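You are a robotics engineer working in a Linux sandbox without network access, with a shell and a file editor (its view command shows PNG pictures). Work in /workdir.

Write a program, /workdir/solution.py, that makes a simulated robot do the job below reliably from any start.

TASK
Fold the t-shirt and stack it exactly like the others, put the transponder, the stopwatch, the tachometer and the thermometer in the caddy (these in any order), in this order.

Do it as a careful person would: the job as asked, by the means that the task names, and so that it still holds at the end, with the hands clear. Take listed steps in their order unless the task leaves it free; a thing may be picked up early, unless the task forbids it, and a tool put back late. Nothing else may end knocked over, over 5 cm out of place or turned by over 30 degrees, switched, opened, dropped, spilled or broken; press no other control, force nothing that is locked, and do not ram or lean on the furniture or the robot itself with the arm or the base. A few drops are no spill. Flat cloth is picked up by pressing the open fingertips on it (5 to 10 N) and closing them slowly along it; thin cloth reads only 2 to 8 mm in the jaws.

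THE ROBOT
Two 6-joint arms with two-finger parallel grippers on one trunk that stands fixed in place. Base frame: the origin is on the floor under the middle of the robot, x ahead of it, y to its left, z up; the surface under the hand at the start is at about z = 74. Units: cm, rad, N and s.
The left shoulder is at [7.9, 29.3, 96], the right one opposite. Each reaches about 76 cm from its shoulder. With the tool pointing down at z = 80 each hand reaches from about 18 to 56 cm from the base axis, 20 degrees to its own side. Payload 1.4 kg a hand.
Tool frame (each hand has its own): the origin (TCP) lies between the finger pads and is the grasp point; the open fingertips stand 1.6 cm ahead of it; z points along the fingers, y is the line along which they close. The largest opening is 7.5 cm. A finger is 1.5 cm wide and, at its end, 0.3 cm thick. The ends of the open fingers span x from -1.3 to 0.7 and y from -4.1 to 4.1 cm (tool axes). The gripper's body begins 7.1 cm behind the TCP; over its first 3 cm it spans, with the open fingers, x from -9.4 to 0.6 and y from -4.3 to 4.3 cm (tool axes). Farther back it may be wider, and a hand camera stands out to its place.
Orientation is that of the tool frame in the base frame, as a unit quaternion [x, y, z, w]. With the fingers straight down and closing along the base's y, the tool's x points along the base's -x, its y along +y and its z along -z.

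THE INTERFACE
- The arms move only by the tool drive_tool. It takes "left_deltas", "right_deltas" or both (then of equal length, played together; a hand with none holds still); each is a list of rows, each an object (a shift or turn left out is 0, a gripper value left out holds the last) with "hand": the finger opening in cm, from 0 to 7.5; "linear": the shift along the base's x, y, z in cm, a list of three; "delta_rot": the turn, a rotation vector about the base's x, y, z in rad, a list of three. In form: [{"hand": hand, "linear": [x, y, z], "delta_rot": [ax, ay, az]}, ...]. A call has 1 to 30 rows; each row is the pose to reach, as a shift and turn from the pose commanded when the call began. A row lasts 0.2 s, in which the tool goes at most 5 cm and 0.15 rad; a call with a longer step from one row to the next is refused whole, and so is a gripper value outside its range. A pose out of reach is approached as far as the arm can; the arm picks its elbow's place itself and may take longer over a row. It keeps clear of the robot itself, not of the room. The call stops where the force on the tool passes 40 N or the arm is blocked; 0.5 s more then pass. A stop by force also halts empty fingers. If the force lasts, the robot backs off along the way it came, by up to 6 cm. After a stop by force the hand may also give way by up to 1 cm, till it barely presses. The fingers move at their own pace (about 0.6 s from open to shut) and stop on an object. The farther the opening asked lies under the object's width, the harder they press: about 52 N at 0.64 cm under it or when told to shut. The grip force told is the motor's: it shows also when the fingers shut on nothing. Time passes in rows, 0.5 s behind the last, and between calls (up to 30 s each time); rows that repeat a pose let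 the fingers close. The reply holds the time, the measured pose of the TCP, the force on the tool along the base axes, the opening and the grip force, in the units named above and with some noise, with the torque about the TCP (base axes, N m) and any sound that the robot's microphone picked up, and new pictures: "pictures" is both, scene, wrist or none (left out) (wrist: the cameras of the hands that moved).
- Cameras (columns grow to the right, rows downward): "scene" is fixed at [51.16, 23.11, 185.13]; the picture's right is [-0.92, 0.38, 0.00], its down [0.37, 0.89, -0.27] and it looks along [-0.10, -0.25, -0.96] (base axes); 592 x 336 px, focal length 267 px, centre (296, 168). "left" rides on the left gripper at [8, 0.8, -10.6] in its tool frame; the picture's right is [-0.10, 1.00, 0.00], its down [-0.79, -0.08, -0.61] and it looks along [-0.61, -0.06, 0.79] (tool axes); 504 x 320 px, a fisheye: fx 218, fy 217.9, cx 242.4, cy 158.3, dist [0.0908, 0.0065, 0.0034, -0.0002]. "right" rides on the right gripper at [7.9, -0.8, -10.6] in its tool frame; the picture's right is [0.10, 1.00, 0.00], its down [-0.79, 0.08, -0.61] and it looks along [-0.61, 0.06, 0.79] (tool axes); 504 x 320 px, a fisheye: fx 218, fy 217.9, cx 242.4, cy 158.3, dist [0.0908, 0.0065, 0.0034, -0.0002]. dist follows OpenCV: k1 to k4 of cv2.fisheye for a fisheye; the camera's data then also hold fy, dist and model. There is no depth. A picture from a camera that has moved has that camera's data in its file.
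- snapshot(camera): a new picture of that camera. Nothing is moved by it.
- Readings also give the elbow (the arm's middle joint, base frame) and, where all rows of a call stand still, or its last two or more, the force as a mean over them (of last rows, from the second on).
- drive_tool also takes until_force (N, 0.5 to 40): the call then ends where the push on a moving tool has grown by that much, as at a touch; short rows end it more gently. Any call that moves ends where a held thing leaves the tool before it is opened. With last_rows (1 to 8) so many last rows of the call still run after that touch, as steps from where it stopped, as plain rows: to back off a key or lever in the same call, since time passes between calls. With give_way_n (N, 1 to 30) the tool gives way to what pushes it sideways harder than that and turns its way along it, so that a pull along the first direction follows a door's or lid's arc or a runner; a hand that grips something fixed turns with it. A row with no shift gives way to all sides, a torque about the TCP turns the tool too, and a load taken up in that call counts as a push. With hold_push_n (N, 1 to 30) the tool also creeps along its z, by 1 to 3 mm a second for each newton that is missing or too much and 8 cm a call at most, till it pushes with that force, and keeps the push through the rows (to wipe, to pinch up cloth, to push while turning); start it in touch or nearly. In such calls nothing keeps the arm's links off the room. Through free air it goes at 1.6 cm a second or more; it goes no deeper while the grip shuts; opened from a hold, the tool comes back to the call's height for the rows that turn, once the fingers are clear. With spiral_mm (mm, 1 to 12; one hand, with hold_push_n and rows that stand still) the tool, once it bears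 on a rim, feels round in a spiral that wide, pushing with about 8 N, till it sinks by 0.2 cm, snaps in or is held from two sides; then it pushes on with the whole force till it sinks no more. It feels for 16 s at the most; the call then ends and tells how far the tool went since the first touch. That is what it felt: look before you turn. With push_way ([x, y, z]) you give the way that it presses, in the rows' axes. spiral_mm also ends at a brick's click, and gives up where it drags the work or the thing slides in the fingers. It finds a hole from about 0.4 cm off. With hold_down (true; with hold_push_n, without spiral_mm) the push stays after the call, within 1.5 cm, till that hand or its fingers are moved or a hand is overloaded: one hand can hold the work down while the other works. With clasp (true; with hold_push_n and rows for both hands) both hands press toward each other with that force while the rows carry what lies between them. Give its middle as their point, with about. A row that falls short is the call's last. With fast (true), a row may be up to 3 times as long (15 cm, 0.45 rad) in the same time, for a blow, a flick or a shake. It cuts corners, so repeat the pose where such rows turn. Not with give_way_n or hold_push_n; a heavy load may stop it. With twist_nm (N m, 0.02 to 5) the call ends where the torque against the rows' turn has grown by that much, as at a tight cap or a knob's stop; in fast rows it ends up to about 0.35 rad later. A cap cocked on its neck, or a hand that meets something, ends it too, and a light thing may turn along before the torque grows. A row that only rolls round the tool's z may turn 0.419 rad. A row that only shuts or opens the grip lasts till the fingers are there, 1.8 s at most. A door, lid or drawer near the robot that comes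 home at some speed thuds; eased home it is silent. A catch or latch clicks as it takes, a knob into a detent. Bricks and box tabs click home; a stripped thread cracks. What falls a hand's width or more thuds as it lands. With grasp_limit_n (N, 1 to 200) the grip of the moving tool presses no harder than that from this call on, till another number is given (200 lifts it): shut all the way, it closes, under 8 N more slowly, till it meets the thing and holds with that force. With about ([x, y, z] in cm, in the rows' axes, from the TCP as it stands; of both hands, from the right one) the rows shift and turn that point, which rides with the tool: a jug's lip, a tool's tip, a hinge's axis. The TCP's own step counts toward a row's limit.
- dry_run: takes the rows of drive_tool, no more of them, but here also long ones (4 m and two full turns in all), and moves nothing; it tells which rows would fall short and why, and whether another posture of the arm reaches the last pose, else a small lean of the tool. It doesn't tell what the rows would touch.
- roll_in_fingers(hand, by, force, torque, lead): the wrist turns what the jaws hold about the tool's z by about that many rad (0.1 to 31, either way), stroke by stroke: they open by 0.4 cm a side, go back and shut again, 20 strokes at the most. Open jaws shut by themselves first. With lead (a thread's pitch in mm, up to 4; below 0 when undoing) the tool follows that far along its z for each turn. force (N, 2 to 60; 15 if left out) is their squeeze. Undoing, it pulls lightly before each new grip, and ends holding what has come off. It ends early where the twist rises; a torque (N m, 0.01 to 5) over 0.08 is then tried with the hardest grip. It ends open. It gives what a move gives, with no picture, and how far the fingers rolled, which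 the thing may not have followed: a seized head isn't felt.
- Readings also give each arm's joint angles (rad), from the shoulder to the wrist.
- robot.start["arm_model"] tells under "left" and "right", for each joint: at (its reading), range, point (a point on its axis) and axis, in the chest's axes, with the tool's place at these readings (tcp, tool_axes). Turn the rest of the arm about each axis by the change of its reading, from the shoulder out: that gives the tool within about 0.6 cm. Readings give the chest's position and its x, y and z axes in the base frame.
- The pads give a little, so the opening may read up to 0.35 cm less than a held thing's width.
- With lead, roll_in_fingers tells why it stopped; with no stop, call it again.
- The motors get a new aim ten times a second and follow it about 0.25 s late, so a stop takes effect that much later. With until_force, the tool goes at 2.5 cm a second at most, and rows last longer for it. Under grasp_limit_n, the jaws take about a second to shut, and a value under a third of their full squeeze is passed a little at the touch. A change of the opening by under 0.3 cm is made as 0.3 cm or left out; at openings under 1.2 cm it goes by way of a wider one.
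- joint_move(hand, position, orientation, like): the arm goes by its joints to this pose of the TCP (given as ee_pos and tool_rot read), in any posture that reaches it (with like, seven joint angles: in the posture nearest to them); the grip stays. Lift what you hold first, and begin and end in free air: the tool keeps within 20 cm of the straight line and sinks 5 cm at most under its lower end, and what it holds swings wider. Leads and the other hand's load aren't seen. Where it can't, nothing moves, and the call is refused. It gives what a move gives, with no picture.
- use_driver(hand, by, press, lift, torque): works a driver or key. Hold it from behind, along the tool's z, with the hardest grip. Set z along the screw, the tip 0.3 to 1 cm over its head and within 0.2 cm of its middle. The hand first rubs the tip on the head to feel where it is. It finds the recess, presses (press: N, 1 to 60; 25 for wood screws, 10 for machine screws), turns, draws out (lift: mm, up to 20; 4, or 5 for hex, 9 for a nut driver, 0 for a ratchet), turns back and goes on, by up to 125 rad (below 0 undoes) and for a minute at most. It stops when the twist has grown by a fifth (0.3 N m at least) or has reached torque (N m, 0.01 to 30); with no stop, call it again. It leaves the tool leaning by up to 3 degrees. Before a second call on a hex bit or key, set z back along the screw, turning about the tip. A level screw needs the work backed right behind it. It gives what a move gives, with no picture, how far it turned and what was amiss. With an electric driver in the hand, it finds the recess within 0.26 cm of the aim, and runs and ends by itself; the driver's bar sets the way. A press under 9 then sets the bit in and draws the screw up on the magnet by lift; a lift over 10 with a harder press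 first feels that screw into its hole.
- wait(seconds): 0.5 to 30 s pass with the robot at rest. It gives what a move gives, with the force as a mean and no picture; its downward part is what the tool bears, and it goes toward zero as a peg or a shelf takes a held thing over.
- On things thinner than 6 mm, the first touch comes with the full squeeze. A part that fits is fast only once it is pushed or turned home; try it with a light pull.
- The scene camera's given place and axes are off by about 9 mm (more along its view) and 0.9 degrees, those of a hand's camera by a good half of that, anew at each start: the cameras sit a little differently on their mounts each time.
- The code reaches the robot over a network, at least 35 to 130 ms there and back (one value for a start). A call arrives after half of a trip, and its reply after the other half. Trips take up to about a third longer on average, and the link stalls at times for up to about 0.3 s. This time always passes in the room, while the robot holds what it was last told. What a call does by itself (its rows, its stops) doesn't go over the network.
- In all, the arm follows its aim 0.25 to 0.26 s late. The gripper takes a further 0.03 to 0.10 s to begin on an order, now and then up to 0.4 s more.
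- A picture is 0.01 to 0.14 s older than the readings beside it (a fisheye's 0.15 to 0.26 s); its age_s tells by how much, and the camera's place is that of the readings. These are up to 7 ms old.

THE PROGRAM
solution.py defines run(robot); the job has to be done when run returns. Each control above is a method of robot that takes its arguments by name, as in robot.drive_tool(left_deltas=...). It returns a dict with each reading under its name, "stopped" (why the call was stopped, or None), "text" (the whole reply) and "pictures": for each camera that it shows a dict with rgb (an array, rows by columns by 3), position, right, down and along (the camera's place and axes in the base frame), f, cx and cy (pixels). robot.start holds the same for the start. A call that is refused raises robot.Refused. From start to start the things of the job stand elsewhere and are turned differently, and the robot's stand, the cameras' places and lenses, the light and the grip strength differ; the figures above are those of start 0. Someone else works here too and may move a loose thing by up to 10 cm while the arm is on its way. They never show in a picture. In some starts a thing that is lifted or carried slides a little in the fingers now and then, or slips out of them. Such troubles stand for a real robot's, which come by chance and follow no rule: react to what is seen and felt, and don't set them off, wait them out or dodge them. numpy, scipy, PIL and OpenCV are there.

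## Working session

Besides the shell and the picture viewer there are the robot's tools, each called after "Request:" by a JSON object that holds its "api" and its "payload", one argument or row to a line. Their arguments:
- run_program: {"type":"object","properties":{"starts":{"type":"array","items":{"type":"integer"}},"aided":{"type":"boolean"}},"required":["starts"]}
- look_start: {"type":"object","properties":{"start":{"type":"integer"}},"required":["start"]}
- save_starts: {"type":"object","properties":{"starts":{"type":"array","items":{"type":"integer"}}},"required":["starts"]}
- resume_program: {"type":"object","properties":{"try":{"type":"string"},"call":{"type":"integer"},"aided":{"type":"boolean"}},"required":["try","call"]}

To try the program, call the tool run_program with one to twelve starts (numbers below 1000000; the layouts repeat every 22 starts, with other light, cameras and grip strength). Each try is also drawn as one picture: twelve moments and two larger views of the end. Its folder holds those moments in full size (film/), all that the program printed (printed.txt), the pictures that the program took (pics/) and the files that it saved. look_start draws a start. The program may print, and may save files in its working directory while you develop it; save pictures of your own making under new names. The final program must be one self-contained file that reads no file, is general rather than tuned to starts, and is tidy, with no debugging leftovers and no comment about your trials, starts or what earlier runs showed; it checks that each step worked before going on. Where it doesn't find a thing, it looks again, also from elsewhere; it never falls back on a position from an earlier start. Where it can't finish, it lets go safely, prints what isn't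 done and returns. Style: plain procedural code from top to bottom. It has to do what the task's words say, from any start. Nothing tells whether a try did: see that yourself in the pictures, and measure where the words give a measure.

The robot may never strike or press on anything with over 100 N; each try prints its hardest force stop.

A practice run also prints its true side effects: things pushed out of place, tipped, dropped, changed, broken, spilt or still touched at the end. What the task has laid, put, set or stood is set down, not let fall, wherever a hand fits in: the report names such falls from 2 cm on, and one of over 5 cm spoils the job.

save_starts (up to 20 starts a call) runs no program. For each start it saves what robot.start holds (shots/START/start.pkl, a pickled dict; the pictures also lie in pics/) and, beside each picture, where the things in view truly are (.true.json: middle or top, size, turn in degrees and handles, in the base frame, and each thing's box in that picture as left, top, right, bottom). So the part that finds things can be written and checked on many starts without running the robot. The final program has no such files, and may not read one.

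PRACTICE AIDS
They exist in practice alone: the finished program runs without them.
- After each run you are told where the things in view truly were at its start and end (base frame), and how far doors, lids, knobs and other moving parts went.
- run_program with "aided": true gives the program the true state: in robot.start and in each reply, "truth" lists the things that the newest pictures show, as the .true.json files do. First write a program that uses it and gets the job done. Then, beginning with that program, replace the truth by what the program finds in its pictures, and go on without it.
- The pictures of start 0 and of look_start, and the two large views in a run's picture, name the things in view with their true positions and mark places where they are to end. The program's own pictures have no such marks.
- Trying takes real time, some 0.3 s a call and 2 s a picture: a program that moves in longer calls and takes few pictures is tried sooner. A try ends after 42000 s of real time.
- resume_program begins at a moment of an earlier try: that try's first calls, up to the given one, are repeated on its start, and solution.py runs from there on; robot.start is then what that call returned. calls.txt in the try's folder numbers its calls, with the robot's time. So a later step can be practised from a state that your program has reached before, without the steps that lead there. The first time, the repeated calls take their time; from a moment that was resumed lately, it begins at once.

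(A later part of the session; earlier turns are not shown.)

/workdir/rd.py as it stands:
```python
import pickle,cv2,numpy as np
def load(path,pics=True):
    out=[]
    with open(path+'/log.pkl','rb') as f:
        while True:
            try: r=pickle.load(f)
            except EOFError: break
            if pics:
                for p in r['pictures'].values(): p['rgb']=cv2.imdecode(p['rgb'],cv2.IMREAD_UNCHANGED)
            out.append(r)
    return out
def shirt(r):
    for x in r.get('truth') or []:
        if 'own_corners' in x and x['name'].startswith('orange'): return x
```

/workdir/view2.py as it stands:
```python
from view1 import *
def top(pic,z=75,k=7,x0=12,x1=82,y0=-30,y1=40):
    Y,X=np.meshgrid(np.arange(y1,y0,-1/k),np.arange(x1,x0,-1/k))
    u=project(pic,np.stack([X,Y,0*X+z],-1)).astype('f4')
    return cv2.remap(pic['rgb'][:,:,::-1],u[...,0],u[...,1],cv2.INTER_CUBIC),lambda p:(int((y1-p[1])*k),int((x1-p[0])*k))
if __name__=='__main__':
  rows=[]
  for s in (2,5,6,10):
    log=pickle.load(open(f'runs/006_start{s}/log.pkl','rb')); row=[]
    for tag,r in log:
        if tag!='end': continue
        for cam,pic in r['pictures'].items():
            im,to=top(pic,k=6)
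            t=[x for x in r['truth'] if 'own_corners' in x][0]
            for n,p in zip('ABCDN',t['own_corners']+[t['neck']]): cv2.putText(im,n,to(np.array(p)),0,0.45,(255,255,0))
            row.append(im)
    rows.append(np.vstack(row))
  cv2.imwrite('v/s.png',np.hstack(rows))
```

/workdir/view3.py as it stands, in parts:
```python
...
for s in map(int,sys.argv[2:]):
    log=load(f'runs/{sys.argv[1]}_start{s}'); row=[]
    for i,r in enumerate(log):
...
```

Request:
{"api": "run_program", "payload": {
  "starts": [0,1,2,3,4,5,6,7,8,9,10,11],
  "aided": true
}}

```text
start 0: the program ran to its end; ended at 50 s after 20 calls; force stops 0; side effects: none; picture: runs/008_start0/film.png
truly, at the start (base frame, cm): orange club t-shirt middle [44.0, 0.3, 77.7], its own corners (two of the hem, then the upper outer ends) [[45.2, -6.5, 74.2], [42.2, -2.1, 74.2], [43.0, 11.3, 74.1], [50.3, -1.1, 74.5]], the middle of its top edge [44.7, 3.7, 79.8], 16% lying open; transponder middle [40.1, 29.0, 74.8], turned -88.0 degrees; race caddy top [28.2, 36.7, 74.4], turned -90.0 degrees; stopwatch middle [51.9, 40.1, 74.8], turned 148.0 degrees; tachometer middle [40.3, 39.9, 74.9], turned 169.0 degrees; thermometer middle [63.9, 26.0, 74.9], turned -144.0 degrees; caddy middle [28.2, 36.7, 75.7], turned -90.0 degrees; folded club t-shirt middle [30.4, -32.9, 77.1], turned -83.0 degrees; folded club t-shirt middle [30.7, -33.3, 75.0], turned -85.0 degrees
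truly, at the end (base frame, cm): orange club t-shirt middle [48.5, -6.0, 75.4], its own corners (two of the hem, then the upper outer ends) [[61.8, 15.0, 74.7], [61.8, -6.9, 75.0], [25.2, -14.1, 74.7], [49.9, -1.3, 74.1]], the middle of its top edge [40.5, -12.3, 76.4], 36% lying open; transponder middle [40.1, 29.0, 74.8], turned -88.0 degrees; race caddy top [28.1, 37.2, 74.4], turned -88.0 degrees; stopwatch middle [51.9, 40.1, 74.8], turned 148.0 degrees; tachometer middle [40.3, 39.9, 74.9], turned 169.0 degrees; thermometer middle [63.9, 26.0, 74.9], turned -144.0 degrees; folded club t-shirt middle [30.4, -32.9, 77.1], turned -83.0 degrees; folded club t-shirt middle [30.7, -33.3, 75.0], turned -85.0 degrees; caddy middle [28.1, 37.2, 75.7], turned -88.0 degrees; washing basket middle [61.8, -38.2, 78.2], turned 4.0 degrees

start 1: the program ran to its end; ended at 115 s after 43 calls; force stops 1, the hardest at 54 N; side effects: none; picture: runs/008_start1/film.png
truly, at the start (base frame, cm): orange club t-shirt middle [42.1, -4.5, 77.5], its own corners (two of the hem, then the upper outer ends) [[50.2, -5.0, 74.2], [42.6, -6.8, 74.1], [40.4, 5.3, 74.1], [48.2, -11.8, 74.3]], the middle of its top edge [33.0, 0.8, 74.1], 17% lying open; transponder middle [51.3, 25.2, 74.8], turned -5.0 degrees; race caddy top [28.2, 31.7, 74.4], turned -90.0 degrees; stopwatch middle [44.9, 30.3, 74.8], turned 82.0 degrees; tachometer middle [53.6, 36.7, 74.9], turned -153.0 degrees; thermometer middle [60.6, 24.1, 74.9], turned 121.0 degrees; caddy middle [28.2, 31.7, 75.7], turned -90.0 degrees; folded club t-shirt middle [28.9, -39.5, 77.1], turned -89.0 degrees; folded club t-shirt middle [28.7, -40.3, 75.0], turned -92.0 degrees
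truly, at the end (base frame, cm): orange club t-shirt middle [28.9, -38.6, 80.9], its own corners (two of the hem, then the upper outer ends) [[24.0, -28.0, 79.6], [31.1, -38.0, 82.7], [23.0, -46.9, 79.0], [32.7, -41.0, 81.4]], the middle of its top edge [37.4, -38.8, 83.0], 24% lying open; transponder middle [51.3, 25.2, 74.8], turned -5.0 degrees; race caddy top [28.2, 31.7, 74.4], turned -90.0 degrees; stopwatch middle [44.9, 30.3, 74.8], turned 82.0 degrees; tachometer middle [53.6, 36.7, 74.9], turned -153.0 degrees; thermometer middle [60.6, 24.1, 74.9], turned 121.0 degrees; folded club t-shirt middle [28.9, -39.5, 77.1], turned -89.0 degrees; folded club t-shirt middle [28.7, -40.3, 75.0], turned -92.0 degrees; caddy middle [28.2, 31.7, 75.7], turned -90.0 degrees; washing basket middle [62.9, -43.8, 78.2], turned -2.0 degrees
truly, parts that move: bit case lid turns from 0 (shut) to 180 (open) degrees: 180 at the start, 180 to 180 on the way, 180 at the end

start 2: the program ran to its end; ended at 30 s after 24 calls; force stops 0; side effects: club tee is still touched; picture: runs/008_start2/film.png
truly, at the start (base frame, cm): orange club t-shirt middle [43.9, 2.5, 77.5], its own corners (two of the hem, then the upper outer ends) [[35.8, 2.9, 74.2], [43.4, 4.8, 74.1], [45.6, -7.3, 74.1], [37.8, 9.8, 74.3]], the middle of its top edge [53.0, -2.8, 74.1], 17% lying open; transponder middle [43.2, 30.4, 74.8], turned -109.0 degrees; race caddy top [28.2, 36.7, 74.4], turned -90.0 degrees; stopwatch middle [44.0, 40.7, 74.8], turned -36.0 degrees; tachometer middle [52.8, 39.0, 74.9], turned -1.0 degrees; thermometer middle [61.3, 30.1, 74.9], turned 45.0 degrees; caddy middle [28.2, 36.7, 75.7], turned -90.0 degrees; folded club t-shirt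 middle [29.7, -37.7, 77.1], turned -92.0 degrees; folded club t-shirt middle [29.4, -38.7, 75.0], turned -94.0 degrees
truly, at the end (base frame, cm): orange club t-shirt middle [52.8, 2.8, 117.8], its own corners (two of the hem, then the upper outer ends) [[52.2, -4.1, 114.8], [57.3, -2.3, 120.9], [49.8, -2.7, 126.6], [47.8, -1.8, 93.2]], the middle of its top edge [60.6, 1.7, 109.0], 11% lying open; stopwatch middle [44.0, 40.7, 74.8], turned -36.0 degrees; tachometer middle [52.8, 39.0, 74.9], turned -1.0 degrees; thermometer middle [61.3, 30.1, 74.9], turned 45.0 degrees; caddy middle [28.2, 36.7, 75.7], turned -90.0 degrees

start 3: the program ran to its end; ended at 42 s after 18 calls; force stops 2, the hardest at 73 N; side effects: club tee is still touched; picture: runs/008_start3/film.png
truly, at the start (base frame, cm): orange club t-shirt middle [44.0, 5.3, 77.7], its own corners (two of the hem, then the upper outer ends) [[45.2, -1.5, 74.2], [42.2, 2.9, 74.2], [43.0, 16.3, 74.1], [50.3, 3.9, 74.5]], the middle of its top edge [44.7, 8.7, 79.8], 16% lying open; transponder middle [44.0, 33.5, 74.8], turned -105.0 degrees; race caddy top [28.2, 41.7, 74.4], turned -90.0 degrees; stopwatch middle [55.4, 50.1, 74.8], turned -87.0 degrees; tachometer middle [51.2, 43.2, 74.9], turned 72.0 degrees; thermometer middle [59.4, 32.2, 74.9], turned -13.0 degrees; caddy middle [28.2, 41.7, 75.7], turned -90.0 degrees; folded club t-shirt middle [30.1, -32.8, 77.1], turned -89.0 degrees; folded club t-shirt middle [29.9, -33.6, 75.0], turned -91.0 degrees
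truly, at the end (base frame, cm): orange club t-shirt middle [41.8, 8.2, 74.8], its own corners (two of the hem, then the upper outer ends) [[32.2, -18.9, 74.2], [43.8, 2.7, 74.2], [29.9, 29.9, 74.1], [62.5, -2.1, 74.5]], the middle of its top edge [51.7, 23.0, 74.4], 62% lying open; transponder middle [44.0, 33.5, 74.8], turned -105.0 degrees; race caddy top [28.3, 41.8, 74.4], turned -90.0 degrees; stopwatch middle [55.4, 50.1, 74.8], turned -87.0 degrees; tachometer middle [51.2, 43.2, 74.9], turned 72.0 degrees; thermometer middle [59.4, 32.2, 74.9], turned -13.0 degrees; caddy middle [28.3, 41.8, 75.7], turned -90.0 degrees; washing basket middle [62.1, -28.3, 78.2], turned -10.0 degrees; folded club t-shirt middle [30.1, -32.8, 77.1], turned -89.0 degrees; folded club t-shirt middle [29.9, -33.6, 75.0], turned -91.0 degrees

start 4: the program ran to its end; ended at 55 s after 23 calls; force stops 0; side effects: none; picture: runs/008_start4/film.png
truly, at the start (base frame, cm): orange club t-shirt middle [44.0, -4.7, 77.7], its own corners (two of the hem, then the upper outer ends) [[45.2, -11.5, 74.2], [42.2, -7.1, 74.2], [43.0, 6.3, 74.1], [50.3, -6.1, 74.5]], the middle of its top edge [44.7, -1.3, 79.8], 16% lying open; transponder middle [64.3, 21.9, 74.8], turned -147.0 degrees; race caddy top [28.2, 31.7, 74.4], turned -90.0 degrees; stopwatch middle [55.1, 39.6, 74.8], turned -80.0 degrees; tachometer middle [42.2, 31.2, 74.9], turned -6.0 degrees; thermometer middle [48.8, 25.7, 74.9], turned -32.0 degrees; caddy middle [28.2, 31.7, 75.7], turned -90.0 degrees; folded club t-shirt middle [30.1, -42.8, 77.1], turned -89.0 degrees; folded club t-shirt middle [29.9, -43.6, 75.0], turned -91.0 degrees
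truly, at the end (base frame, cm): orange club t-shirt middle [46.7, -20.1, 76.3], its own corners (two of the hem, then the upper outer ends) [[48.1, -12.9, 74.2], [60.4, -15.2, 74.2], [29.5, -19.4, 74.8], [43.0, -12.1, 74.8]], the middle of its top edge [40.6, -24.6, 76.9], 26% lying open; transponder middle [64.3, 21.9, 74.8], turned -147.0 degrees; race caddy top [28.2, 31.7, 74.4], turned -90.0 degrees; stopwatch middle [55.1, 39.6, 74.8], turned -80.0 degrees; tachometer middle [42.2, 31.2, 74.9], turned -6.0 degrees; thermometer middle [48.8, 25.7, 74.9], turned -32.0 degrees; folded club t-shirt middle [30.1, -42.8, 77.1], turned -89.0 degrees; folded club t-shirt middle [29.9, -43.6, 75.0], turned -91.0 degrees; caddy middle [28.2, 31.7, 75.7], turned -90.0 degrees; washing basket middle [61.8, -40.0, 78.2], turned -17.0 degrees

start 5: the program ran to its end; ended at 34 s after 17 calls; force stops 0; side effects: none; picture: runs/008_start5/film.png
truly, at the start (base frame, cm): orange club t-shirt middle [47.0, 7.7, 77.7], its own corners (two of the hem, then the upper outer ends) [[45.8, 14.5, 74.2], [48.8, 10.0, 74.2], [48.0, -3.3, 74.1], [40.7, 9.1, 74.5]], the middle of its top edge [46.3, 4.3, 79.8], 17% lying open; transponder middle [46.2, 33.2, 74.8], turned -71.0 degrees; race caddy top [33.2, 41.7, 74.4], turned -90.0 degrees; stopwatch middle [59.9, 41.8, 74.8], turned 97.0 degrees; tachometer middle [47.4, 55.3, 74.9], turned 98.0 degrees; thermometer middle [57.7, 32.3, 74.9], turned -62.0 degrees; caddy middle [33.2, 41.7, 75.7], turned -90.0 degrees; folded club t-shirt middle [37.8, -32.0, 77.1], turned -87.0 degrees; folded club t-shirt middle [37.7, -32.6, 75.0], turned -90.0 degrees
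truly, at the end (base frame, cm): orange club t-shirt middle [41.9, 5.7, 74.9], its own corners (two of the hem, then the upper outer ends) [[62.8, 24.9, 74.6], [62.6, -5.2, 75.4], [29.2, -19.6, 74.2], [30.0, 29.0, 74.1]], the middle of its top edge [32.1, 4.9, 74.2], 73% lying open; transponder middle [46.2, 33.2, 74.8], turned -71.0 degrees; race caddy top [33.2, 41.7, 74.4], turned -90.0 degrees; stopwatch middle [59.9, 41.8, 74.8], turned 97.0 degrees; tachometer middle [47.4, 55.3, 74.9], turned 98.0 degrees; thermometer middle [57.7, 32.3, 74.9], turned -62.0 degrees; folded club t-shirt middle [37.8, -32.0, 77.1], turned -87.0 degrees; caddy middle [33.2, 41.7, 75.7], turned -90.0 degrees; folded club t-shirt middle [37.7, -32.6, 75.0], turned -90.0 degrees

start 6: the program ran to its end; ended at 47 s after 20 calls; force stops 0; side effects: none; picture: runs/008_start6/film.png
truly, at the start (base frame, cm): orange club t-shirt middle [44.0, 0.3, 77.7], its own corners (two of the hem, then the upper outer ends) [[45.2, -6.5, 74.2], [42.2, -2.1, 74.2], [43.0, 11.3, 74.1], [50.3, -1.1, 74.5]], the middle of its top edge [44.7, 3.7, 79.8], 16% lying open; transponder middle [43.4, 28.9, 74.8], turned 20.0 degrees; race caddy top [28.2, 36.7, 74.4], turned -90.0 degrees; stopwatch middle [53.9, 34.3, 74.8], turned 107.0 degrees; tachometer middle [62.2, 32.8, 74.9], turned -78.0 degrees; thermometer middle [51.7, 26.2, 74.9], turned 130.0 degrees; caddy middle [28.2, 36.7, 75.7], turned -90.0 degrees; folded club t-shirt middle [32.0, -37.2, 77.1], turned -94.0 degrees; folded club t-shirt middle [31.7, -38.4, 75.0], turned -96.0 degrees
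truly, at the end (base frame, cm): orange club t-shirt middle [50.0, -8.2, 75.5], its own corners (two of the hem, then the upper outer ends) [[60.8, 12.3, 74.9], [62.8, -10.2, 75.2], [27.7, -11.3, 76.0], [52.0, -5.6, 74.1]], the middle of its top edge [42.2, -12.0, 74.6], 31% lying open; transponder middle [43.4, 28.9, 74.8], turned 20.0 degrees; race caddy top [28.2, 37.1, 74.4], turned -90.0 degrees; stopwatch middle [53.9, 34.3, 74.8], turned 107.0 degrees; tachometer middle [62.2, 32.8, 74.9], turned -78.0 degrees; thermometer middle [51.7, 26.2, 74.9], turned 130.0 degrees; caddy middle [28.2, 37.1, 75.7], turned -90.0 degrees; folded club t-shirt middle [32.0, -37.2, 77.1], turned -94.0 degrees; folded club t-shirt middle [31.7, -38.4, 75.0], turned -96.0 degrees

start 7: the program ran to its end; ended at 63 s after 25 calls; force stops 2, the hardest at 85 N; side effects: race caddy was pushed out of place; race caddy is still touched; club tee is still touched; picture: runs/008_start7/film.png
truly, at the start (base frame, cm): orange club t-shirt middle [44.0, 5.3, 77.7], its own corners (two of the hem, then the upper outer ends) [[45.2, -1.5, 74.2], [42.2, 3.0, 74.2], [43.0, 16.3, 74.1], [50.3, 3.9, 74.5]], the middle of its top edge [44.7, 8.7, 79.8], 16% lying open; transponder middle [41.6, 33.4, 74.8], turned -40.0 degrees; race caddy top [28.2, 41.7, 74.4], turned -90.0 degrees; stopwatch middle [50.6, 48.0, 74.8], turned 93.0 degrees; tachometer middle [49.7, 37.9, 74.9], turned -80.0 degrees; thermometer middle [53.9, 29.7, 74.9], turned 82.0 degrees; caddy middle [28.2, 41.7, 75.7], turned -90.0 degrees; folded club t-shirt middle [30.0, -32.2, 77.1], turned -88.0 degrees; folded club t-shirt middle [29.7, -33.0, 75.0], turned -91.0 degrees
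truly, at the end (base frame, cm): orange club t-shirt middle [35.7, -2.1, 75.1], its own corners (two of the hem, then the upper outer ends) [[48.3, -21.3, 77.1], [33.6, -9.4, 75.4], [22.5, 22.0, 74.8], [47.4, -12.4, 74.6]], the middle of its top edge [43.4, 8.6, 74.2], 43% lying open; transponder middle [41.6, 33.4, 74.8], turned -40.0 degrees; race caddy top [24.1, 30.7, 74.4], turned -81.0 degrees; stopwatch middle [50.6, 48.0, 74.8], turned 93.0 degrees; tachometer middle [49.7, 37.9, 74.9], turned -80.0 degrees; thermometer middle [53.9, 29.7, 74.9], turned 82.0 degrees; caddy middle [24.1, 30.7, 75.7], turned -81.0 degrees; folded club t-shirt middle [30.0, -32.2, 77.1], turned -88.0 degrees; folded club t-shirt middle [29.7, -33.0, 75.0], turned -91.0 degrees; washing basket middle [62.5, -29.3, 78.2], turned 14.0 degrees

start 8: the program ran to its end; ended at 100 s after 42 calls; force stops 1, the hardest at 82 N; side effects: wash basket is still touched; club tee is still touched; picture: runs/008_start8/film.png
truly, at the start (base frame, cm): orange club t-shirt middle [42.0, -2.3, 77.7], its own corners (two of the hem, then the upper outer ends) [[40.8, 4.5, 74.2], [43.8, 0.0, 74.2], [43.0, -13.3, 74.1], [35.7, -0.9, 74.5]], the middle of its top edge [41.3, -5.7, 79.8], 17% lying open; transponder middle [53.3, 21.9, 74.8], turned 101.0 degrees; race caddy top [28.2, 31.7, 74.4], turned -90.0 degrees; stopwatch middle [47.3, 41.0, 74.8], turned -34.0 degrees; tachometer middle [47.1, 32.0, 74.9], turned 1.0 degrees; thermometer middle [62.6, 22.6, 74.9], turned 158.0 degrees; caddy middle [28.2, 31.7, 75.7], turned -90.0 degrees; folded club t-shirt middle [29.0, -42.2, 77.1], turned -88.0 degrees; folded club t-shirt middle [28.8, -43.0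, 75.0], turned -91.0 degrees
truly, at the end (base frame, cm): orange club t-shirt middle [41.2, -5.8, 75.0], its own corners (two of the hem, then the upper outer ends) [[62.3, 4.2, 75.1], [62.7, -13.1, 74.1], [33.4, -17.9, 75.8], [30.6, 4.8, 74.5]], the middle of its top edge [21.1, -8.8, 74.7], 60% lying open; transponder middle [53.3, 21.9, 74.8], turned 101.0 degrees; race caddy top [28.2, 31.7, 74.4], turned -90.0 degrees; stopwatch middle [47.3, 41.0, 74.8], turned -34.0 degrees; tachometer middle [47.1, 32.0, 74.9], turned 1.0 degrees; thermometer middle [62.6, 22.6, 74.9], turned 158.0 degrees; washing basket middle [60.3, -37.7, 78.2], turned 4.0 degrees; caddy middle [28.2, 31.7, 75.7], turned -90.0 degrees; folded club t-shirt middle [29.0, -42.2, 77.1], turned -88.0 degrees; folded club t-shirt middle [28.8, -43.0, 75.0], turned -91.0 degrees

start 9: the program ran to its end; ended at 38 s after 19 calls; force stops 2, the hardest at 40 N; side effects: race caddy is still touched; club tee is still touched; picture: runs/008_start9/film.png
truly, at the start (base frame, cm): orange club t-shirt middle [42.0, 7.7, 77.7], its own corners (two of the hem, then the upper outer ends) [[40.8, 14.5, 74.2], [43.8, 10.0, 74.2], [43.0, -3.3, 74.1], [35.7, 9.1, 74.5]], the middle of its top edge [41.3, 4.3, 79.8], 17% lying open; transponder middle [47.8, 36.0, 74.8], turned -71.0 degrees; race caddy top [28.2, 41.7, 74.4], turned -90.0 degrees; stopwatch middle [43.4, 45.5, 74.8], turned -99.0 degrees; tachometer middle [43.8, 53.5, 74.9], turned -145.0 degrees; thermometer middle [61.8, 34.0, 74.9], turned 114.0 degrees; caddy middle [28.2, 41.7, 75.7], turned -90.0 degrees; folded club t-shirt middle [31.1, -33.0, 77.1], turned -91.0 degrees; folded club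 t-shirt middle [30.8, -33.9, 75.0], turned -93.0 degrees
truly, at the end (base frame, cm): orange club t-shirt middle [42.3, 7.4, 74.7], its own corners (two of the hem, then the upper outer ends) [[63.1, 25.1, 74.2], [62.8, -3.7, 74.6], [31.5, -19.0, 74.4], [29.7, 30.9, 74.1]], the middle of its top edge [36.6, 5.0, 74.2], 71% lying open; transponder middle [47.8, 36.0, 74.8], turned -71.0 degrees; race caddy top [28.1, 41.9, 74.4], turned -90.0 degrees; stopwatch middle [43.4, 45.5, 74.8], turned -99.0 degrees; tachometer middle [43.8, 53.5, 74.9], turned -145.0 degrees; thermometer middle [61.8, 34.0, 74.9], turned 114.0 degrees; caddy middle [28.1, 41.9, 75.7], turned -90.0 degrees

start 10: the program ran to its end; ended at 85 s after 45 calls; force stops 0; side effects: none; picture: runs/008_start10/film.png
truly, at the start (base frame, cm): orange club t-shirt middle [43.9, 12.5, 77.5], its own corners (two of the hem, then the upper outer ends) [[35.8, 12.9, 74.2], [43.4, 14.8, 74.1], [45.6, 2.7, 74.1], [37.8, 19.8, 74.3]], the middle of its top edge [53.0, 7.2, 74.1], 17% lying open; transponder middle [43.1, 40.7, 74.8], turned -5.0 degrees; race caddy top [28.2, 46.7, 74.4], turned -90.0 degrees; stopwatch middle [44.0, 50.7, 74.8], turned -44.0 degrees; tachometer middle [66.4, 47.5, 74.9], turned 44.0 degrees; thermometer middle [52.1, 35.9, 74.9], turned -164.0 degrees; caddy middle [28.2, 46.7, 75.7], turned -90.0 degrees; folded club t-shirt middle [30.6, -21.0, 77.1], turned -87.0 degrees; folded club t-shirt middle [30.6, -21.6, 75.0], turned -89.0 degrees
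truly, at the end (base frame, cm): orange club t-shirt middle [51.5, 23.7, 75.5], its own corners (two of the hem, then the upper outer ends) [[59.7, 24.6, 75.0], [60.7, 1.0, 74.2], [53.9, 21.1, 74.1], [28.5, 30.7, 74.7]], the middle of its top edge [48.9, 32.4, 74.7], 38% lying open; transponder middle [43.1, 40.7, 74.8], turned -5.0 degrees; race caddy top [28.2, 46.7, 74.4], turned -90.0 degrees; stopwatch middle [44.0, 50.7, 74.8], turned -44.0 degrees; tachometer middle [66.4, 47.5, 74.9], turned 44.0 degrees; thermometer middle [52.6, 36.1, 74.9], turned -155.0 degrees; folded club t-shirt middle [31.7, -19.5, 77.1], turned -89.0 degrees; folded club t-shirt middle [30.6, -21.6, 75.0], turned -89.0 degrees; caddy middle [28.2, 46.7, 75.7], turned -90.0 degrees; crumpled tissue middle [39.9, -63.4, 76.7]; bit case lid middle [22.9, -66.0, 76.4], turned to 180.0 degrees (shut 0.0, open 180.0); washing basket middle [64.0, -27.7, 78.2], turned 10.0 degrees
truly, parts that move: bit case lid turns from 0 (shut) to 180 (open) degrees: 180 at the start, 180 to 180 on the way, 180 at the end

start 11: the program ran to its end; ended at 122 s after 49 calls; force stops 0; side effects: none; picture: runs/008_start11/film.png
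truly, at the start (base frame, cm): orange club t-shirt middle [42.1, -4.5, 77.5], its own corners (two of the hem, then the upper outer ends) [[50.2, -5.0, 74.2], [42.6, -6.8, 74.1], [40.4, 5.3, 74.1], [48.2, -11.8, 74.3]], the middle of its top edge [33.0, 0.8, 74.1], 17% lying open; transponder middle [51.3, 21.9, 74.8], turned 65.0 degrees; race caddy top [28.2, 31.7, 74.4], turned -90.0 degrees; stopwatch middle [69.4, 28.3, 74.8], turned 88.0 degrees; tachometer middle [43.7, 43.1, 74.9], turned 36.0 degrees; thermometer middle [59.5, 22.5, 74.9], turned -110.0 degrees; caddy middle [28.2, 31.7, 75.7], turned -90.0 degrees; folded club t-shirt middle [29.7, -39.5, 77.1], turned -91.0 degrees; folded club t-shirt middle [29.5, -40.5, 75.0], turned -94.0 degrees
truly, at the end (base frame, cm): orange club t-shirt middle [28.5, -36.8, 80.7], its own corners (two of the hem, then the upper outer ends) [[29.9, -34.9, 80.8], [29.9, -43.5, 84.2], [25.7, -39.0, 79.9], [34.6, -34.9, 80.5]], the middle of its top edge [34.2, -38.1, 79.8], 20% lying open; transponder middle [51.3, 21.9, 74.8], turned 65.0 degrees; race caddy top [28.2, 31.7, 74.4], turned -90.0 degrees; stopwatch middle [69.4, 28.3, 74.8], turned 88.0 degrees; tachometer middle [43.7, 43.1, 74.9], turned 36.0 degrees; thermometer middle [59.5, 22.5, 74.9], turned -110.0 degrees; folded club t-shirt middle [29.7, -39.5, 77.1], turned -91.0 degrees; folded club t-shirt middle [29.5, -40.5, 75.0], turned -94.0 degrees; caddy middle [28.2, 31.7, 75.7], turned -90.0 degrees; washing basket middle [63.3, -40.3, 78.2], turned -4.0 degrees
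truly, parts that move: bit case lid turns from 0 (shut) to 180 (open) degrees: 180 at the start, 180 to 180 on the way, 180 at the end
```

```bash
cd /workdir; cat > view4.py <<'E'
from view2 import *
from rd import *
import re
# view4.py run cols k who-regex starts...
ims=[]
for s in map(int,sys.argv[5:]):
    log=load(f'runs/{sys.argv[1]}_start{s}')
    for i,r in enumerate(log):
        if 'scene' in r['pictures'] and re.search(sys.argv[4],r['who']):
            im,to=top(r['pictures']['scene'],k=float(sys.argv[3]),x0=12,x1=78,y0=-35,y1=35); t=shirt(r)
            if t:
              for n,p in zip('ABCDN',t['own_corners']+[t['neck']]): cv2.putText(im,n,to(np.array(p)),0,0.4,(255,255,0))
            cv2.putText(im,f"{s} #{i}",(3,15),0,0.5,(0,255,255)); ims.append(im)
c=int(sys.argv[2]); ims+=[0*ims[0]]*(-len(ims)%c)
cv2.imwrite('v/s.png',np.vstack([np.hstack(ims[i:i+c]) for i in range(0,len(ims),c)]))
E
python3 view4.py 008 6 4.4 look 1 11 8; for s in 1 8; do grep -v -e take_picture -e ^END runs/008_start$s/log.txt | sed 's/real=[0-9]* //' | cut -c1-185; done
```

```text
VARIANT sideways 1 gap 4.0 hemhalf 10
#1 t=1.7 go R[ 26.1 -27.  102.8] F[1 1 0] g7.52/0 
plan {'left': (array([41. ,  1.9, 74. ]), -1.4)} {'left': [0.17, 0.0]}
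#2 t=5.7 go/grab/pinch L[41.4  2.2 76.2] F[-4  5  9] g0.36/60 
#3 t=10.1 go L[ 50.1  -2.5 133. ] F[ 1 -2  1] g0.32/60 R[ 34.1 -12.7 103. ] F[2 2 2] g7.52/0 
#5 t=11.6 go/take_lowest_point R[ 41.5 -10.2 108.2] F[-2 -1 -3] g7.0/0 
#7 t=13.2 go/take_lowest_point R[ 41.5 -10.3 100.8] F[1 0 2] g7.0/0 
tip [52.7 -4.8 92.2] target [53.  -4.8 93.9] misfit 0.43 A[ 57.9   0.5 118.5] B[ 58.8  -0.4 121.6] C[ 52.9  -1.6 131.6] D[ 57.9 -11.8  91.7] N[ 59.   -2.4 104.3] top 135.0 open 0.1
#9 t=20.4 go/take_lowest_point R[52.9 -5.  94.1] F[-1  1  0] g0.36/20 
LENGTH 40.3
#10 t=22.0 go L[ 49.9  11.5 126. ] F[ 3 -2  3] g0.32/60 R[ 50.  -16.4 101.5] F[-4  0 -3] g0.36/19 
#11 t=24.5 go/stretch L[ 47.4  16.6 113.6] F[ 1 -2  1] g0.32/60 R[ 47.1 -21.5 113.3] F[-2  1 -3] g0.36/19 
span 39.3 lag 1.2
#12 t=29.2 go/lay L[30.  15.5 76.9] F[2 0 3] g0.32/61 R[ 29.4 -20.5  76.7] F[2 1 0] g0.36/18 
#13 t=30.9 go/let_go L[27.1 16.  88.3] F[ 2 -1 -1] g5.0/0 R[ 27.  -20.9  88.6] F[-1  0 -2] g4.96/0 
#14 t=33.0 go/look L[ 28.1  32.9 101.9] F[-2  0 -3] g7.0/0 R[ 28.  -33.  101.8] F[1 0 0] g6.96/0 
LOOK diagonal A[47.4 12.7 74.8] B[37.7 11.1 74.2] C[32.9 20.  75.7] D[ 37.6 -22.5  74.4] N[36.3 -6.  74.2] top 78.8 open 0.38
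plan {'left': (array([44.6, 10.2, 74. ]), -2.41), 'right': (array([ 37.1, -19.9,  74. ]), 1.77)} {'left': [-0.84, 0.0], 'right': [0.2, 0.0]}
#15 t=37.4 go/pair/grab/pinch L[45.8 10.6 75.7] F[2 2 6] g0.32/15 R[ 37.6 -20.5  75.6] F[-1 -3  9] g0.28/16 
#16 t=38.5 go/pair L[44.9 10.7 82.6] F[-2  2 -1] g0.32/15 R[ 37.4 -20.1  82.9] F[ 0  0 -1] g0.24/16 
#17 t=41.6 go/stretch L[ 46.7  13.2 118.1] F[ 4 -2  4] g0.32/14 R[ 46.6 -18.2 125.8] F[-2  0 -3] g0.24/16 
span 31 lag 0.2
#18 t=42.7 go/stretch L[ 46.9  14.3 117.8] F[1 0 1] g0.32/14 R[ 46.7 -19.2 125.7] F[-1  0 -3] g0.24/16 
span 33.5 lag 0.6
#19 t=43.8 go/stretch L[ 47.   15.5 117.9] F[ 1 -1  1] g0.32/14 R[ 46.7 -20.3 125.4] F[2 1 2] g0.24/16 
span 36.0 lag 0.8
#20 t=44.9 go/stretch L[ 46.9  16.6 118.2] F[-2  0 -2] g0.32/14 R[ 46.6 -21.2 125.4] F[0 2 0] g0.24/16 
span 38.5 lag 1.2
#21 t=50.8 go/lay L[32.2 15.6 77. ] F[ 1 -2  0] g0.28/12 R[ 24.7 -20.4  76.9] F[ 3  2 -1] g0.24/16 
#22 t=52.5 go/let_go L[30.1 15.9 88.5] F[ 0  0 -2] g4.96/0 R[ 22.  -20.6  88.7] F[ 0 -2 -1] g4.96/0 
#23 t=54.5 go/look L[ 28.1  32.9 102.1] F[ 1 -1 -1] g6.96/0 R[ 27.6 -32.8 101.9] F[1 1 2] g6.96/0 
LOOK sideways A[28.4 16.7 74.9] B[59.  17.  74.2] C[66.1 -8.5 74.1] D[ 22.9 -20.5  75.2] N[ 49.5 -27.   74.2] top 76.9 open 0.89
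#24 t=56.9 go L[ 45.7  13.9 103.8] F[-2  1  0] g6.96/0 R[ 45.9 -18.5 104.1] F[-3 -1 -2] g6.96/0 
LEN 45.73191720918279 W 30.375124678544843
plan {'left': (array([56.7, 14.2, 74. ]), -3.01), 'right': (array([62.4, -6.5, 74. ]), -3.01)} {'left': [-1.44, 0.3], 'right': [1.2, 0.7]}
#25 t=59.7 go/fold/grab/pinch L[58.4 14.3 77.8] F[-6  2  0] g3.96/0 R[63.8 -7.8 78.7] F[-4 -1  0] g3.96/0  !! ['stopped in row 11 (right hand): the force on the tool passed its limit at
MISSED ['left', 'right']
#26 t=63.1 go/fold/grab/pinch L[57.5 14.4 76. ] F[3 1 6] g0.4/18 R[64.1 -7.  76.8] F[8 1 4] g0.32/60 
#27 t=66.3 go/fold L[51.8 13.6 77.9] F[0 0 1] g0.36/17 R[53.2 -7.4 78.3] F[1 0 3] g0.32/60 
#28 t=68.0 go/fold/let_go L[49.7 13.4 89.1] F[ 0  0 -2] g4.96/0 R[50.7 -7.8 89.1] F[ 1  0 -2] g5.0/0 
#29 t=70.5 go/look L[ 28.1  32.8 102.6] F[0 0 0] g6.96/0 R[ 28.2 -32.8 102.3] F[ 0  0 -1] g7.0/0 
LOOK side fold A[29.2 16.9 74.2] B[59.1 17.2 74.5] C[64.1 -4.8 74.7] D[ 24.3 -20.4  75. ] N[ 51.1 -27.   74.2] top 78.0 open 0.8
plan {'left': (array([31.4, 14.6, 74. ]), 0.13), 'right': (array([ 25.9, -17.6,  74. ]), 0.13)} {'left': [-1.44, 0.0], 'right': [1.7, 0.0]}
#30 t=75.0 go/fold/grab/pinch L[31.4 14.4 75.6] F[-2 -1  6] g0.32/23 R[ 26.  -17.4  75.7] F[-4  2 12] g0.32/17 
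#31 t=78.0 go/fold L[36.4 14.9 78.1] F[-1  1  1] g0.32/23 R[ 49.  -13.9  77.9] F[0 1 0] g0.32/17 
#32 t=79.7 go/fold/let_go L[38.5 15.  89.8] F[ 5 -2  1] g5.0/0 R[ 51.2 -13.8  90.1] F[7 4 1] g5.04/0 
#33 t=82.4 go/look L[ 28.3  32.9 102.6] F[ 1 -1  2] g7.0/0 R[ 28.3 -32.6 102.6] F[ 1  1 -1] g7.04/0 
LOOK side fold A[37.2 17.6 76. ] B[59.1 17.2 74.5] C[64.1 -4.8 74.7] D[ 51.2 -16.   75.2] N[ 51.1 -27.   74.2] top 78.6 open 0.61
plan {'left': (array([44.2, 12.9, 74. ]), -1.44)} {'left': [0.13, 0.0]}
#34 t=86.7 go/fold/grab/pinch L[44.8 13.3 75.8] F[-2  2  3] g0.28/9 
#35 t=90.6 go/fold L[ 48.6 -22.3  79.1] F[ 2 -3  0] g0.28/9 
#36 t=92.4 go/fold/let_go L[ 48.5 -24.2  89.6] F[ 1  0 -2] g4.96/0 
#37 t=96.0 go/look L[ 28.4  32.9 102.9] F[ 0 -1  1] g6.96/0 R[ 28.3 -32.6 102.6] F[0 0 1] g7.04/0 
LOOK cross fold A[47.  -6.4 76.6] B[46.1 -8.1 77.7] C[64.1 -4.7 74.7] D[ 51.4 -15.9  75.1] N[ 51.1 -27.   74.2] top 80.2 open 0.39
plan {'right': (array([ 50.3, -21.1,  74. ]), 1.7)} {'right': [0.93, 0.0]}
#38 t=100.8 go/grab/pinch R[ 51.4 -21.1  76. ] F[ 1 -1  4] g0.44/60 
#39 t=104.7 go L[28.5  2.6 95.9] F[-1  1  0] g6.96/0 R[ 48.4  -9.3 100. ] F[-3 -2 -2] g0.44/60 
#40 t=108.1 go R[ 22.2 -39.8 101. ] F[2 0 0] g0.44/60 
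#41 t=110.8 go R[ 36.9 -39.2  83. ] F[-7  2  1] g0.4/60 
#42 t=112.6 go/let_go R[ 39.4 -39.7  94.7] F[ 6 -2  0] g5.04/0 
#43 t=114.8 go R[ 37.  -27.4 100.6] F[1 0 2] g5.04/0 
VARIANT sideways 0 gap 4.0 hemhalf 7
#1 t=1.1 go L[ 26.3  27.1 102.8] F[ 0 -2 -1] g7.51/0 
plan {'right': (array([42.7, -9.8, 74. ]), 1.66)} {'right': [0.09, 0.0]}
#2 t=4.7 go/grab/pinch R[ 43.2 -10.2  75.8] F[-2 -4  9] g0.37/50 
#3 t=8.9 go L[ 35.    7.9 103.3] F[0 0 1] g7.51/0 R[ 49.9  -3.9 133.5] F[-1  0 -3] g0.37/50 
#5 t=10.3 go/take_lowest_point L[40.9  3.5 96.7] F[-1  1  0] g7.0/0 
#7 t=11.6 go/take_lowest_point L[41.2  3.1 89.5] F[ 0 -1  1] g7.0/0 
tip [55.8  3.  82.3] target [55.5  2.2 84. ] misfit 0.38 A[55.5  2.3 85.1] B[ 52.2  -6.  100.6] C[ 51.5  -3.2 131.3] D[46.5  1.8 87.2] N[ 53.5  -8.2 109.3] top 135.6 open 0.1
#9 t=15.8 go/take_lowest_point L[55.8  2.4 84.2] F[0 1 1] g0.31/50 
LENGTH 50.7
#10 t=17.3 go L[49.7 14.  92.1] F[1 0 0] g0.31/50 R[ 49.9 -21.7 124.4] F[-4  1 -5] g0.37/50 
#11 t=20.0 go/stretch L[ 47.1  20.8 113.2] F[-5  1 -6] g0.31/50 R[ 47.6 -27.9 113.3] F[1 1 1] g0.37/50 
span 49.7 lag 0.8
#12 t=20.9 go/stretch L[ 47.2  21.6 112.8] F[ 2 -1  0] g0.31/50 R[ 47.4 -28.9 113.2] F[3 2 2] g0.37/49 
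span 52.2 lag 1.4
#13 t=25.5 go/lay L[29.6 20.5 77. ] F[2 0 0] g0.27/50 R[ 29.6 -28.   76.8] F[ 2  0 -1] g0.37/50 
#14 t=27.1 go/let_go L[27.1 20.4 88.7] F[ 0  2 -1] g4.96/0 R[ 27.  -28.1  88.5] F[ 0 -1 -2] g4.96/0 
#15 t=29.1 go/look L[ 28.2  32.8 101.8] F[ 2  0 -1] g6.97/0 R[ 27.9 -32.9 101.6] F[ 0  0 -1] g6.97/0 
LOOK diagonal A[38.5 18.8 74.2] B[54.4 -2.9 74.2] C[ 29.5 -30.5  74.3] D[29.2 19.6 75.1] N[34.8 -5.5 74.3] top 78.5 open 0.55
plan {'left': (array([39.2, 16.2, 74. ]), -1.32), 'right': (array([50.7, -2.7, 74. ]), 3.09)} {'left': [0.25, 0.0], 'right': [1.52, 0.15]}
#16 t=32.3 go/pair/grab/pinch L[38.7 18.3 77.6] F[-1  0 -2] g3.98/0 R[52.6 -3.2 77.1] F[0 1 0] g3.94/0  !! ['stopped in row 13 (right hand): the force on the tool passed its limit at 82
MISSED ['left', 'right']
#17 t=35.4 go/pair/grab/pinch L[39.9 16.2 76. ] F[-2  4 14] g0.41/17 R[51.9 -2.1 76.2] F[6 3 7] g0.51/50 
#18 t=36.4 go/pair L[40.2 15.4 82.2] F[ 0  0 -2] g0.37/16 R[50.3 -2.3 82.9] F[-6 -4  0] g0.51/50 
#19 t=39.0 go/stretch L[ 46.9   9.5 122.1] F[-4  2 -7] g0.37/16 R[ 47.  -16.  122.6] F[-4 -1 -6] g0.48/50 
span 26 lag 1.3
#20 t=44.5 go/lay L[60.7  8.4 77.4] F[ 1 -2  1] g0.37/16 R[ 61.  -15.4  77.8] F[-8 -2  0] g0.48/50 
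#21 t=46.9 go/let_go L[62.5  8.7 87.5] F[-2  0  0] g4.96/0 R[ 63.2 -15.7  88.5] F[-7 -2 -1] g5.0/0 
#22 t=49.6 go/look L[ 28.5  32.8 101.5] F[-1 -2 -3] g6.97/0 R[ 28.9 -32.4 102.9] F[1 1 1] g7.0/0 
LOOK hem A[63.6  8.7 74.2] B[ 62.5 -15.6  74.5] C[ 32.6 -25.2  74.1] D[29.9 10.1 74.6] N[21.2 -7.2 74.5] top 77.7 open 0.84
#23 t=51.9 go L[ 46.1  12.6 104. ] F[0 1 0] g6.97/0 R[ 46.3 -19.6 104.7] F[0 0 0] g7.0/0 
#24 t=53.7 go L[ 28.6  32.8 102.7] F[ 1 -1  2] g6.97/0 R[ 28.9 -32.4 102.8] F[1 1 2] g7.0/0 
LEN 43.51767485237611 W 24.1048559578428
plan {'left': (array([32.7,  6.9, 74. ]), -1.48)} {'left': [0.09, 0.0]}
#25 t=57.9 go/fold/grab/pinch L[33.2  7.7 76.2] F[-2  4 10] g0.34/15 
#26 t=60.3 go/fold L[33.5  2.5 78. ] F[-3  4  1] g0.31/14 
#27 t=61.9 go/fold/let_go L[34.1  0.4 89.7] F[ 2 -2  0] g5.0/0 
plan {'left': (array([61.4,  5.8, 74. ]), -1.48)} {'left': [0.09, 0.6]}
#29 t=65.7 go/fold/grab/pinch L[61.4  5.8 75.2] F[-3  1  1] g0.37/15 
#30 t=68.1 go/fold L[61.   2.  77.9] F[0 2 0] g0.37/16 
#31 t=69.9 go/fold/let_go L[61.3 -0.5 90.4] F[ 6 -4  1] g4.96/0 
#32 t=72.8 go/look L[ 27.9  33.  101.4] F[-1  0 -3] g6.97/0 R[ 28.8 -32.5 102.8] F[1 1 1] g7.0/0 
LOOK side fold A[63.6  2.9 74.9] B[ 62.7 -15.3  74.4] C[ 32.6 -25.2  74.1] D[30.6  4.8 74.5] N[20.8 -8.4 74.5] top 77.8 open 0.7
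plan {'right': (array([ 34.8, -21.6,  74. ]), 1.66)} {'right': [0.09, 0.0]}
#33 t=76.9 go/fold/grab/pinch R[ 35.9 -21.8  75.9] F[ 2 -2  9] g0.37/50 
#34 t=79.3 go/fold R[ 34.7 -11.9  78.1] F[-1 -2  0] g0.34/51 
#35 t=81.0 go/fold/let_go R[ 34.4 -10.   89.6] F[ 3  3 -1] g5.07/0 
plan {'right': (array([ 59.8, -13.1,  74. ]), 1.66)} {'right': [0.09, 0.45]}
#37 t=84.8 go/fold/grab/pinch R[ 61.  -13.2  76.5] F[2 0 3] g0.34/50 
#38 t=87.0 go/fold R[59.4 -8.5 78.1] F[-5 -3  0] g0.34/50 
#39 t=89.0 go/fold/let_go R[58.9 -6.7 84. ] F[-4 -2  0] g5.03/0  !! ["right hand out of reach, approached as far as the arm can: row 3 (row 3: the arm can't take that pose from this pos
#40 t=92.0 go/look L[ 28.2  33.  102. ] F[ 0  0 -1] g6.97/0 R[ 28.3 -32.9 103.2] F[1 1 2] g7.04/0 
LOOK side fold A[63.8  2.9 74.7] B[ 62.5 -13.   74.2] C[ 33.4 -17.8  75.8] D[30.6  4.8 74.5] N[21.1 -8.8 74.7] top 78.9 open 0.59
plan {'left': (array([58.5,  2.2, 74. ]), -3.05), 'right': (array([59.6, -9.8, 74. ]), -3.05)} {'left': [-1.48, 0.7], 'right': [1.41, 0.6]}
#41 t=96.8 go/fold/grab/pinch L[59.6  2.7 75.6] F[2 0 0] g0.0/38 R[ 61.4 -11.7  77.2] F[8 1 6] g0.31/20 
MISSED ['left']
#42 t=100.2 go/fold/grab/pinch L[59.1  2.4 75.3] F[-8  3  2] g0.0/35 
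MISSED ['left']
STOP
```

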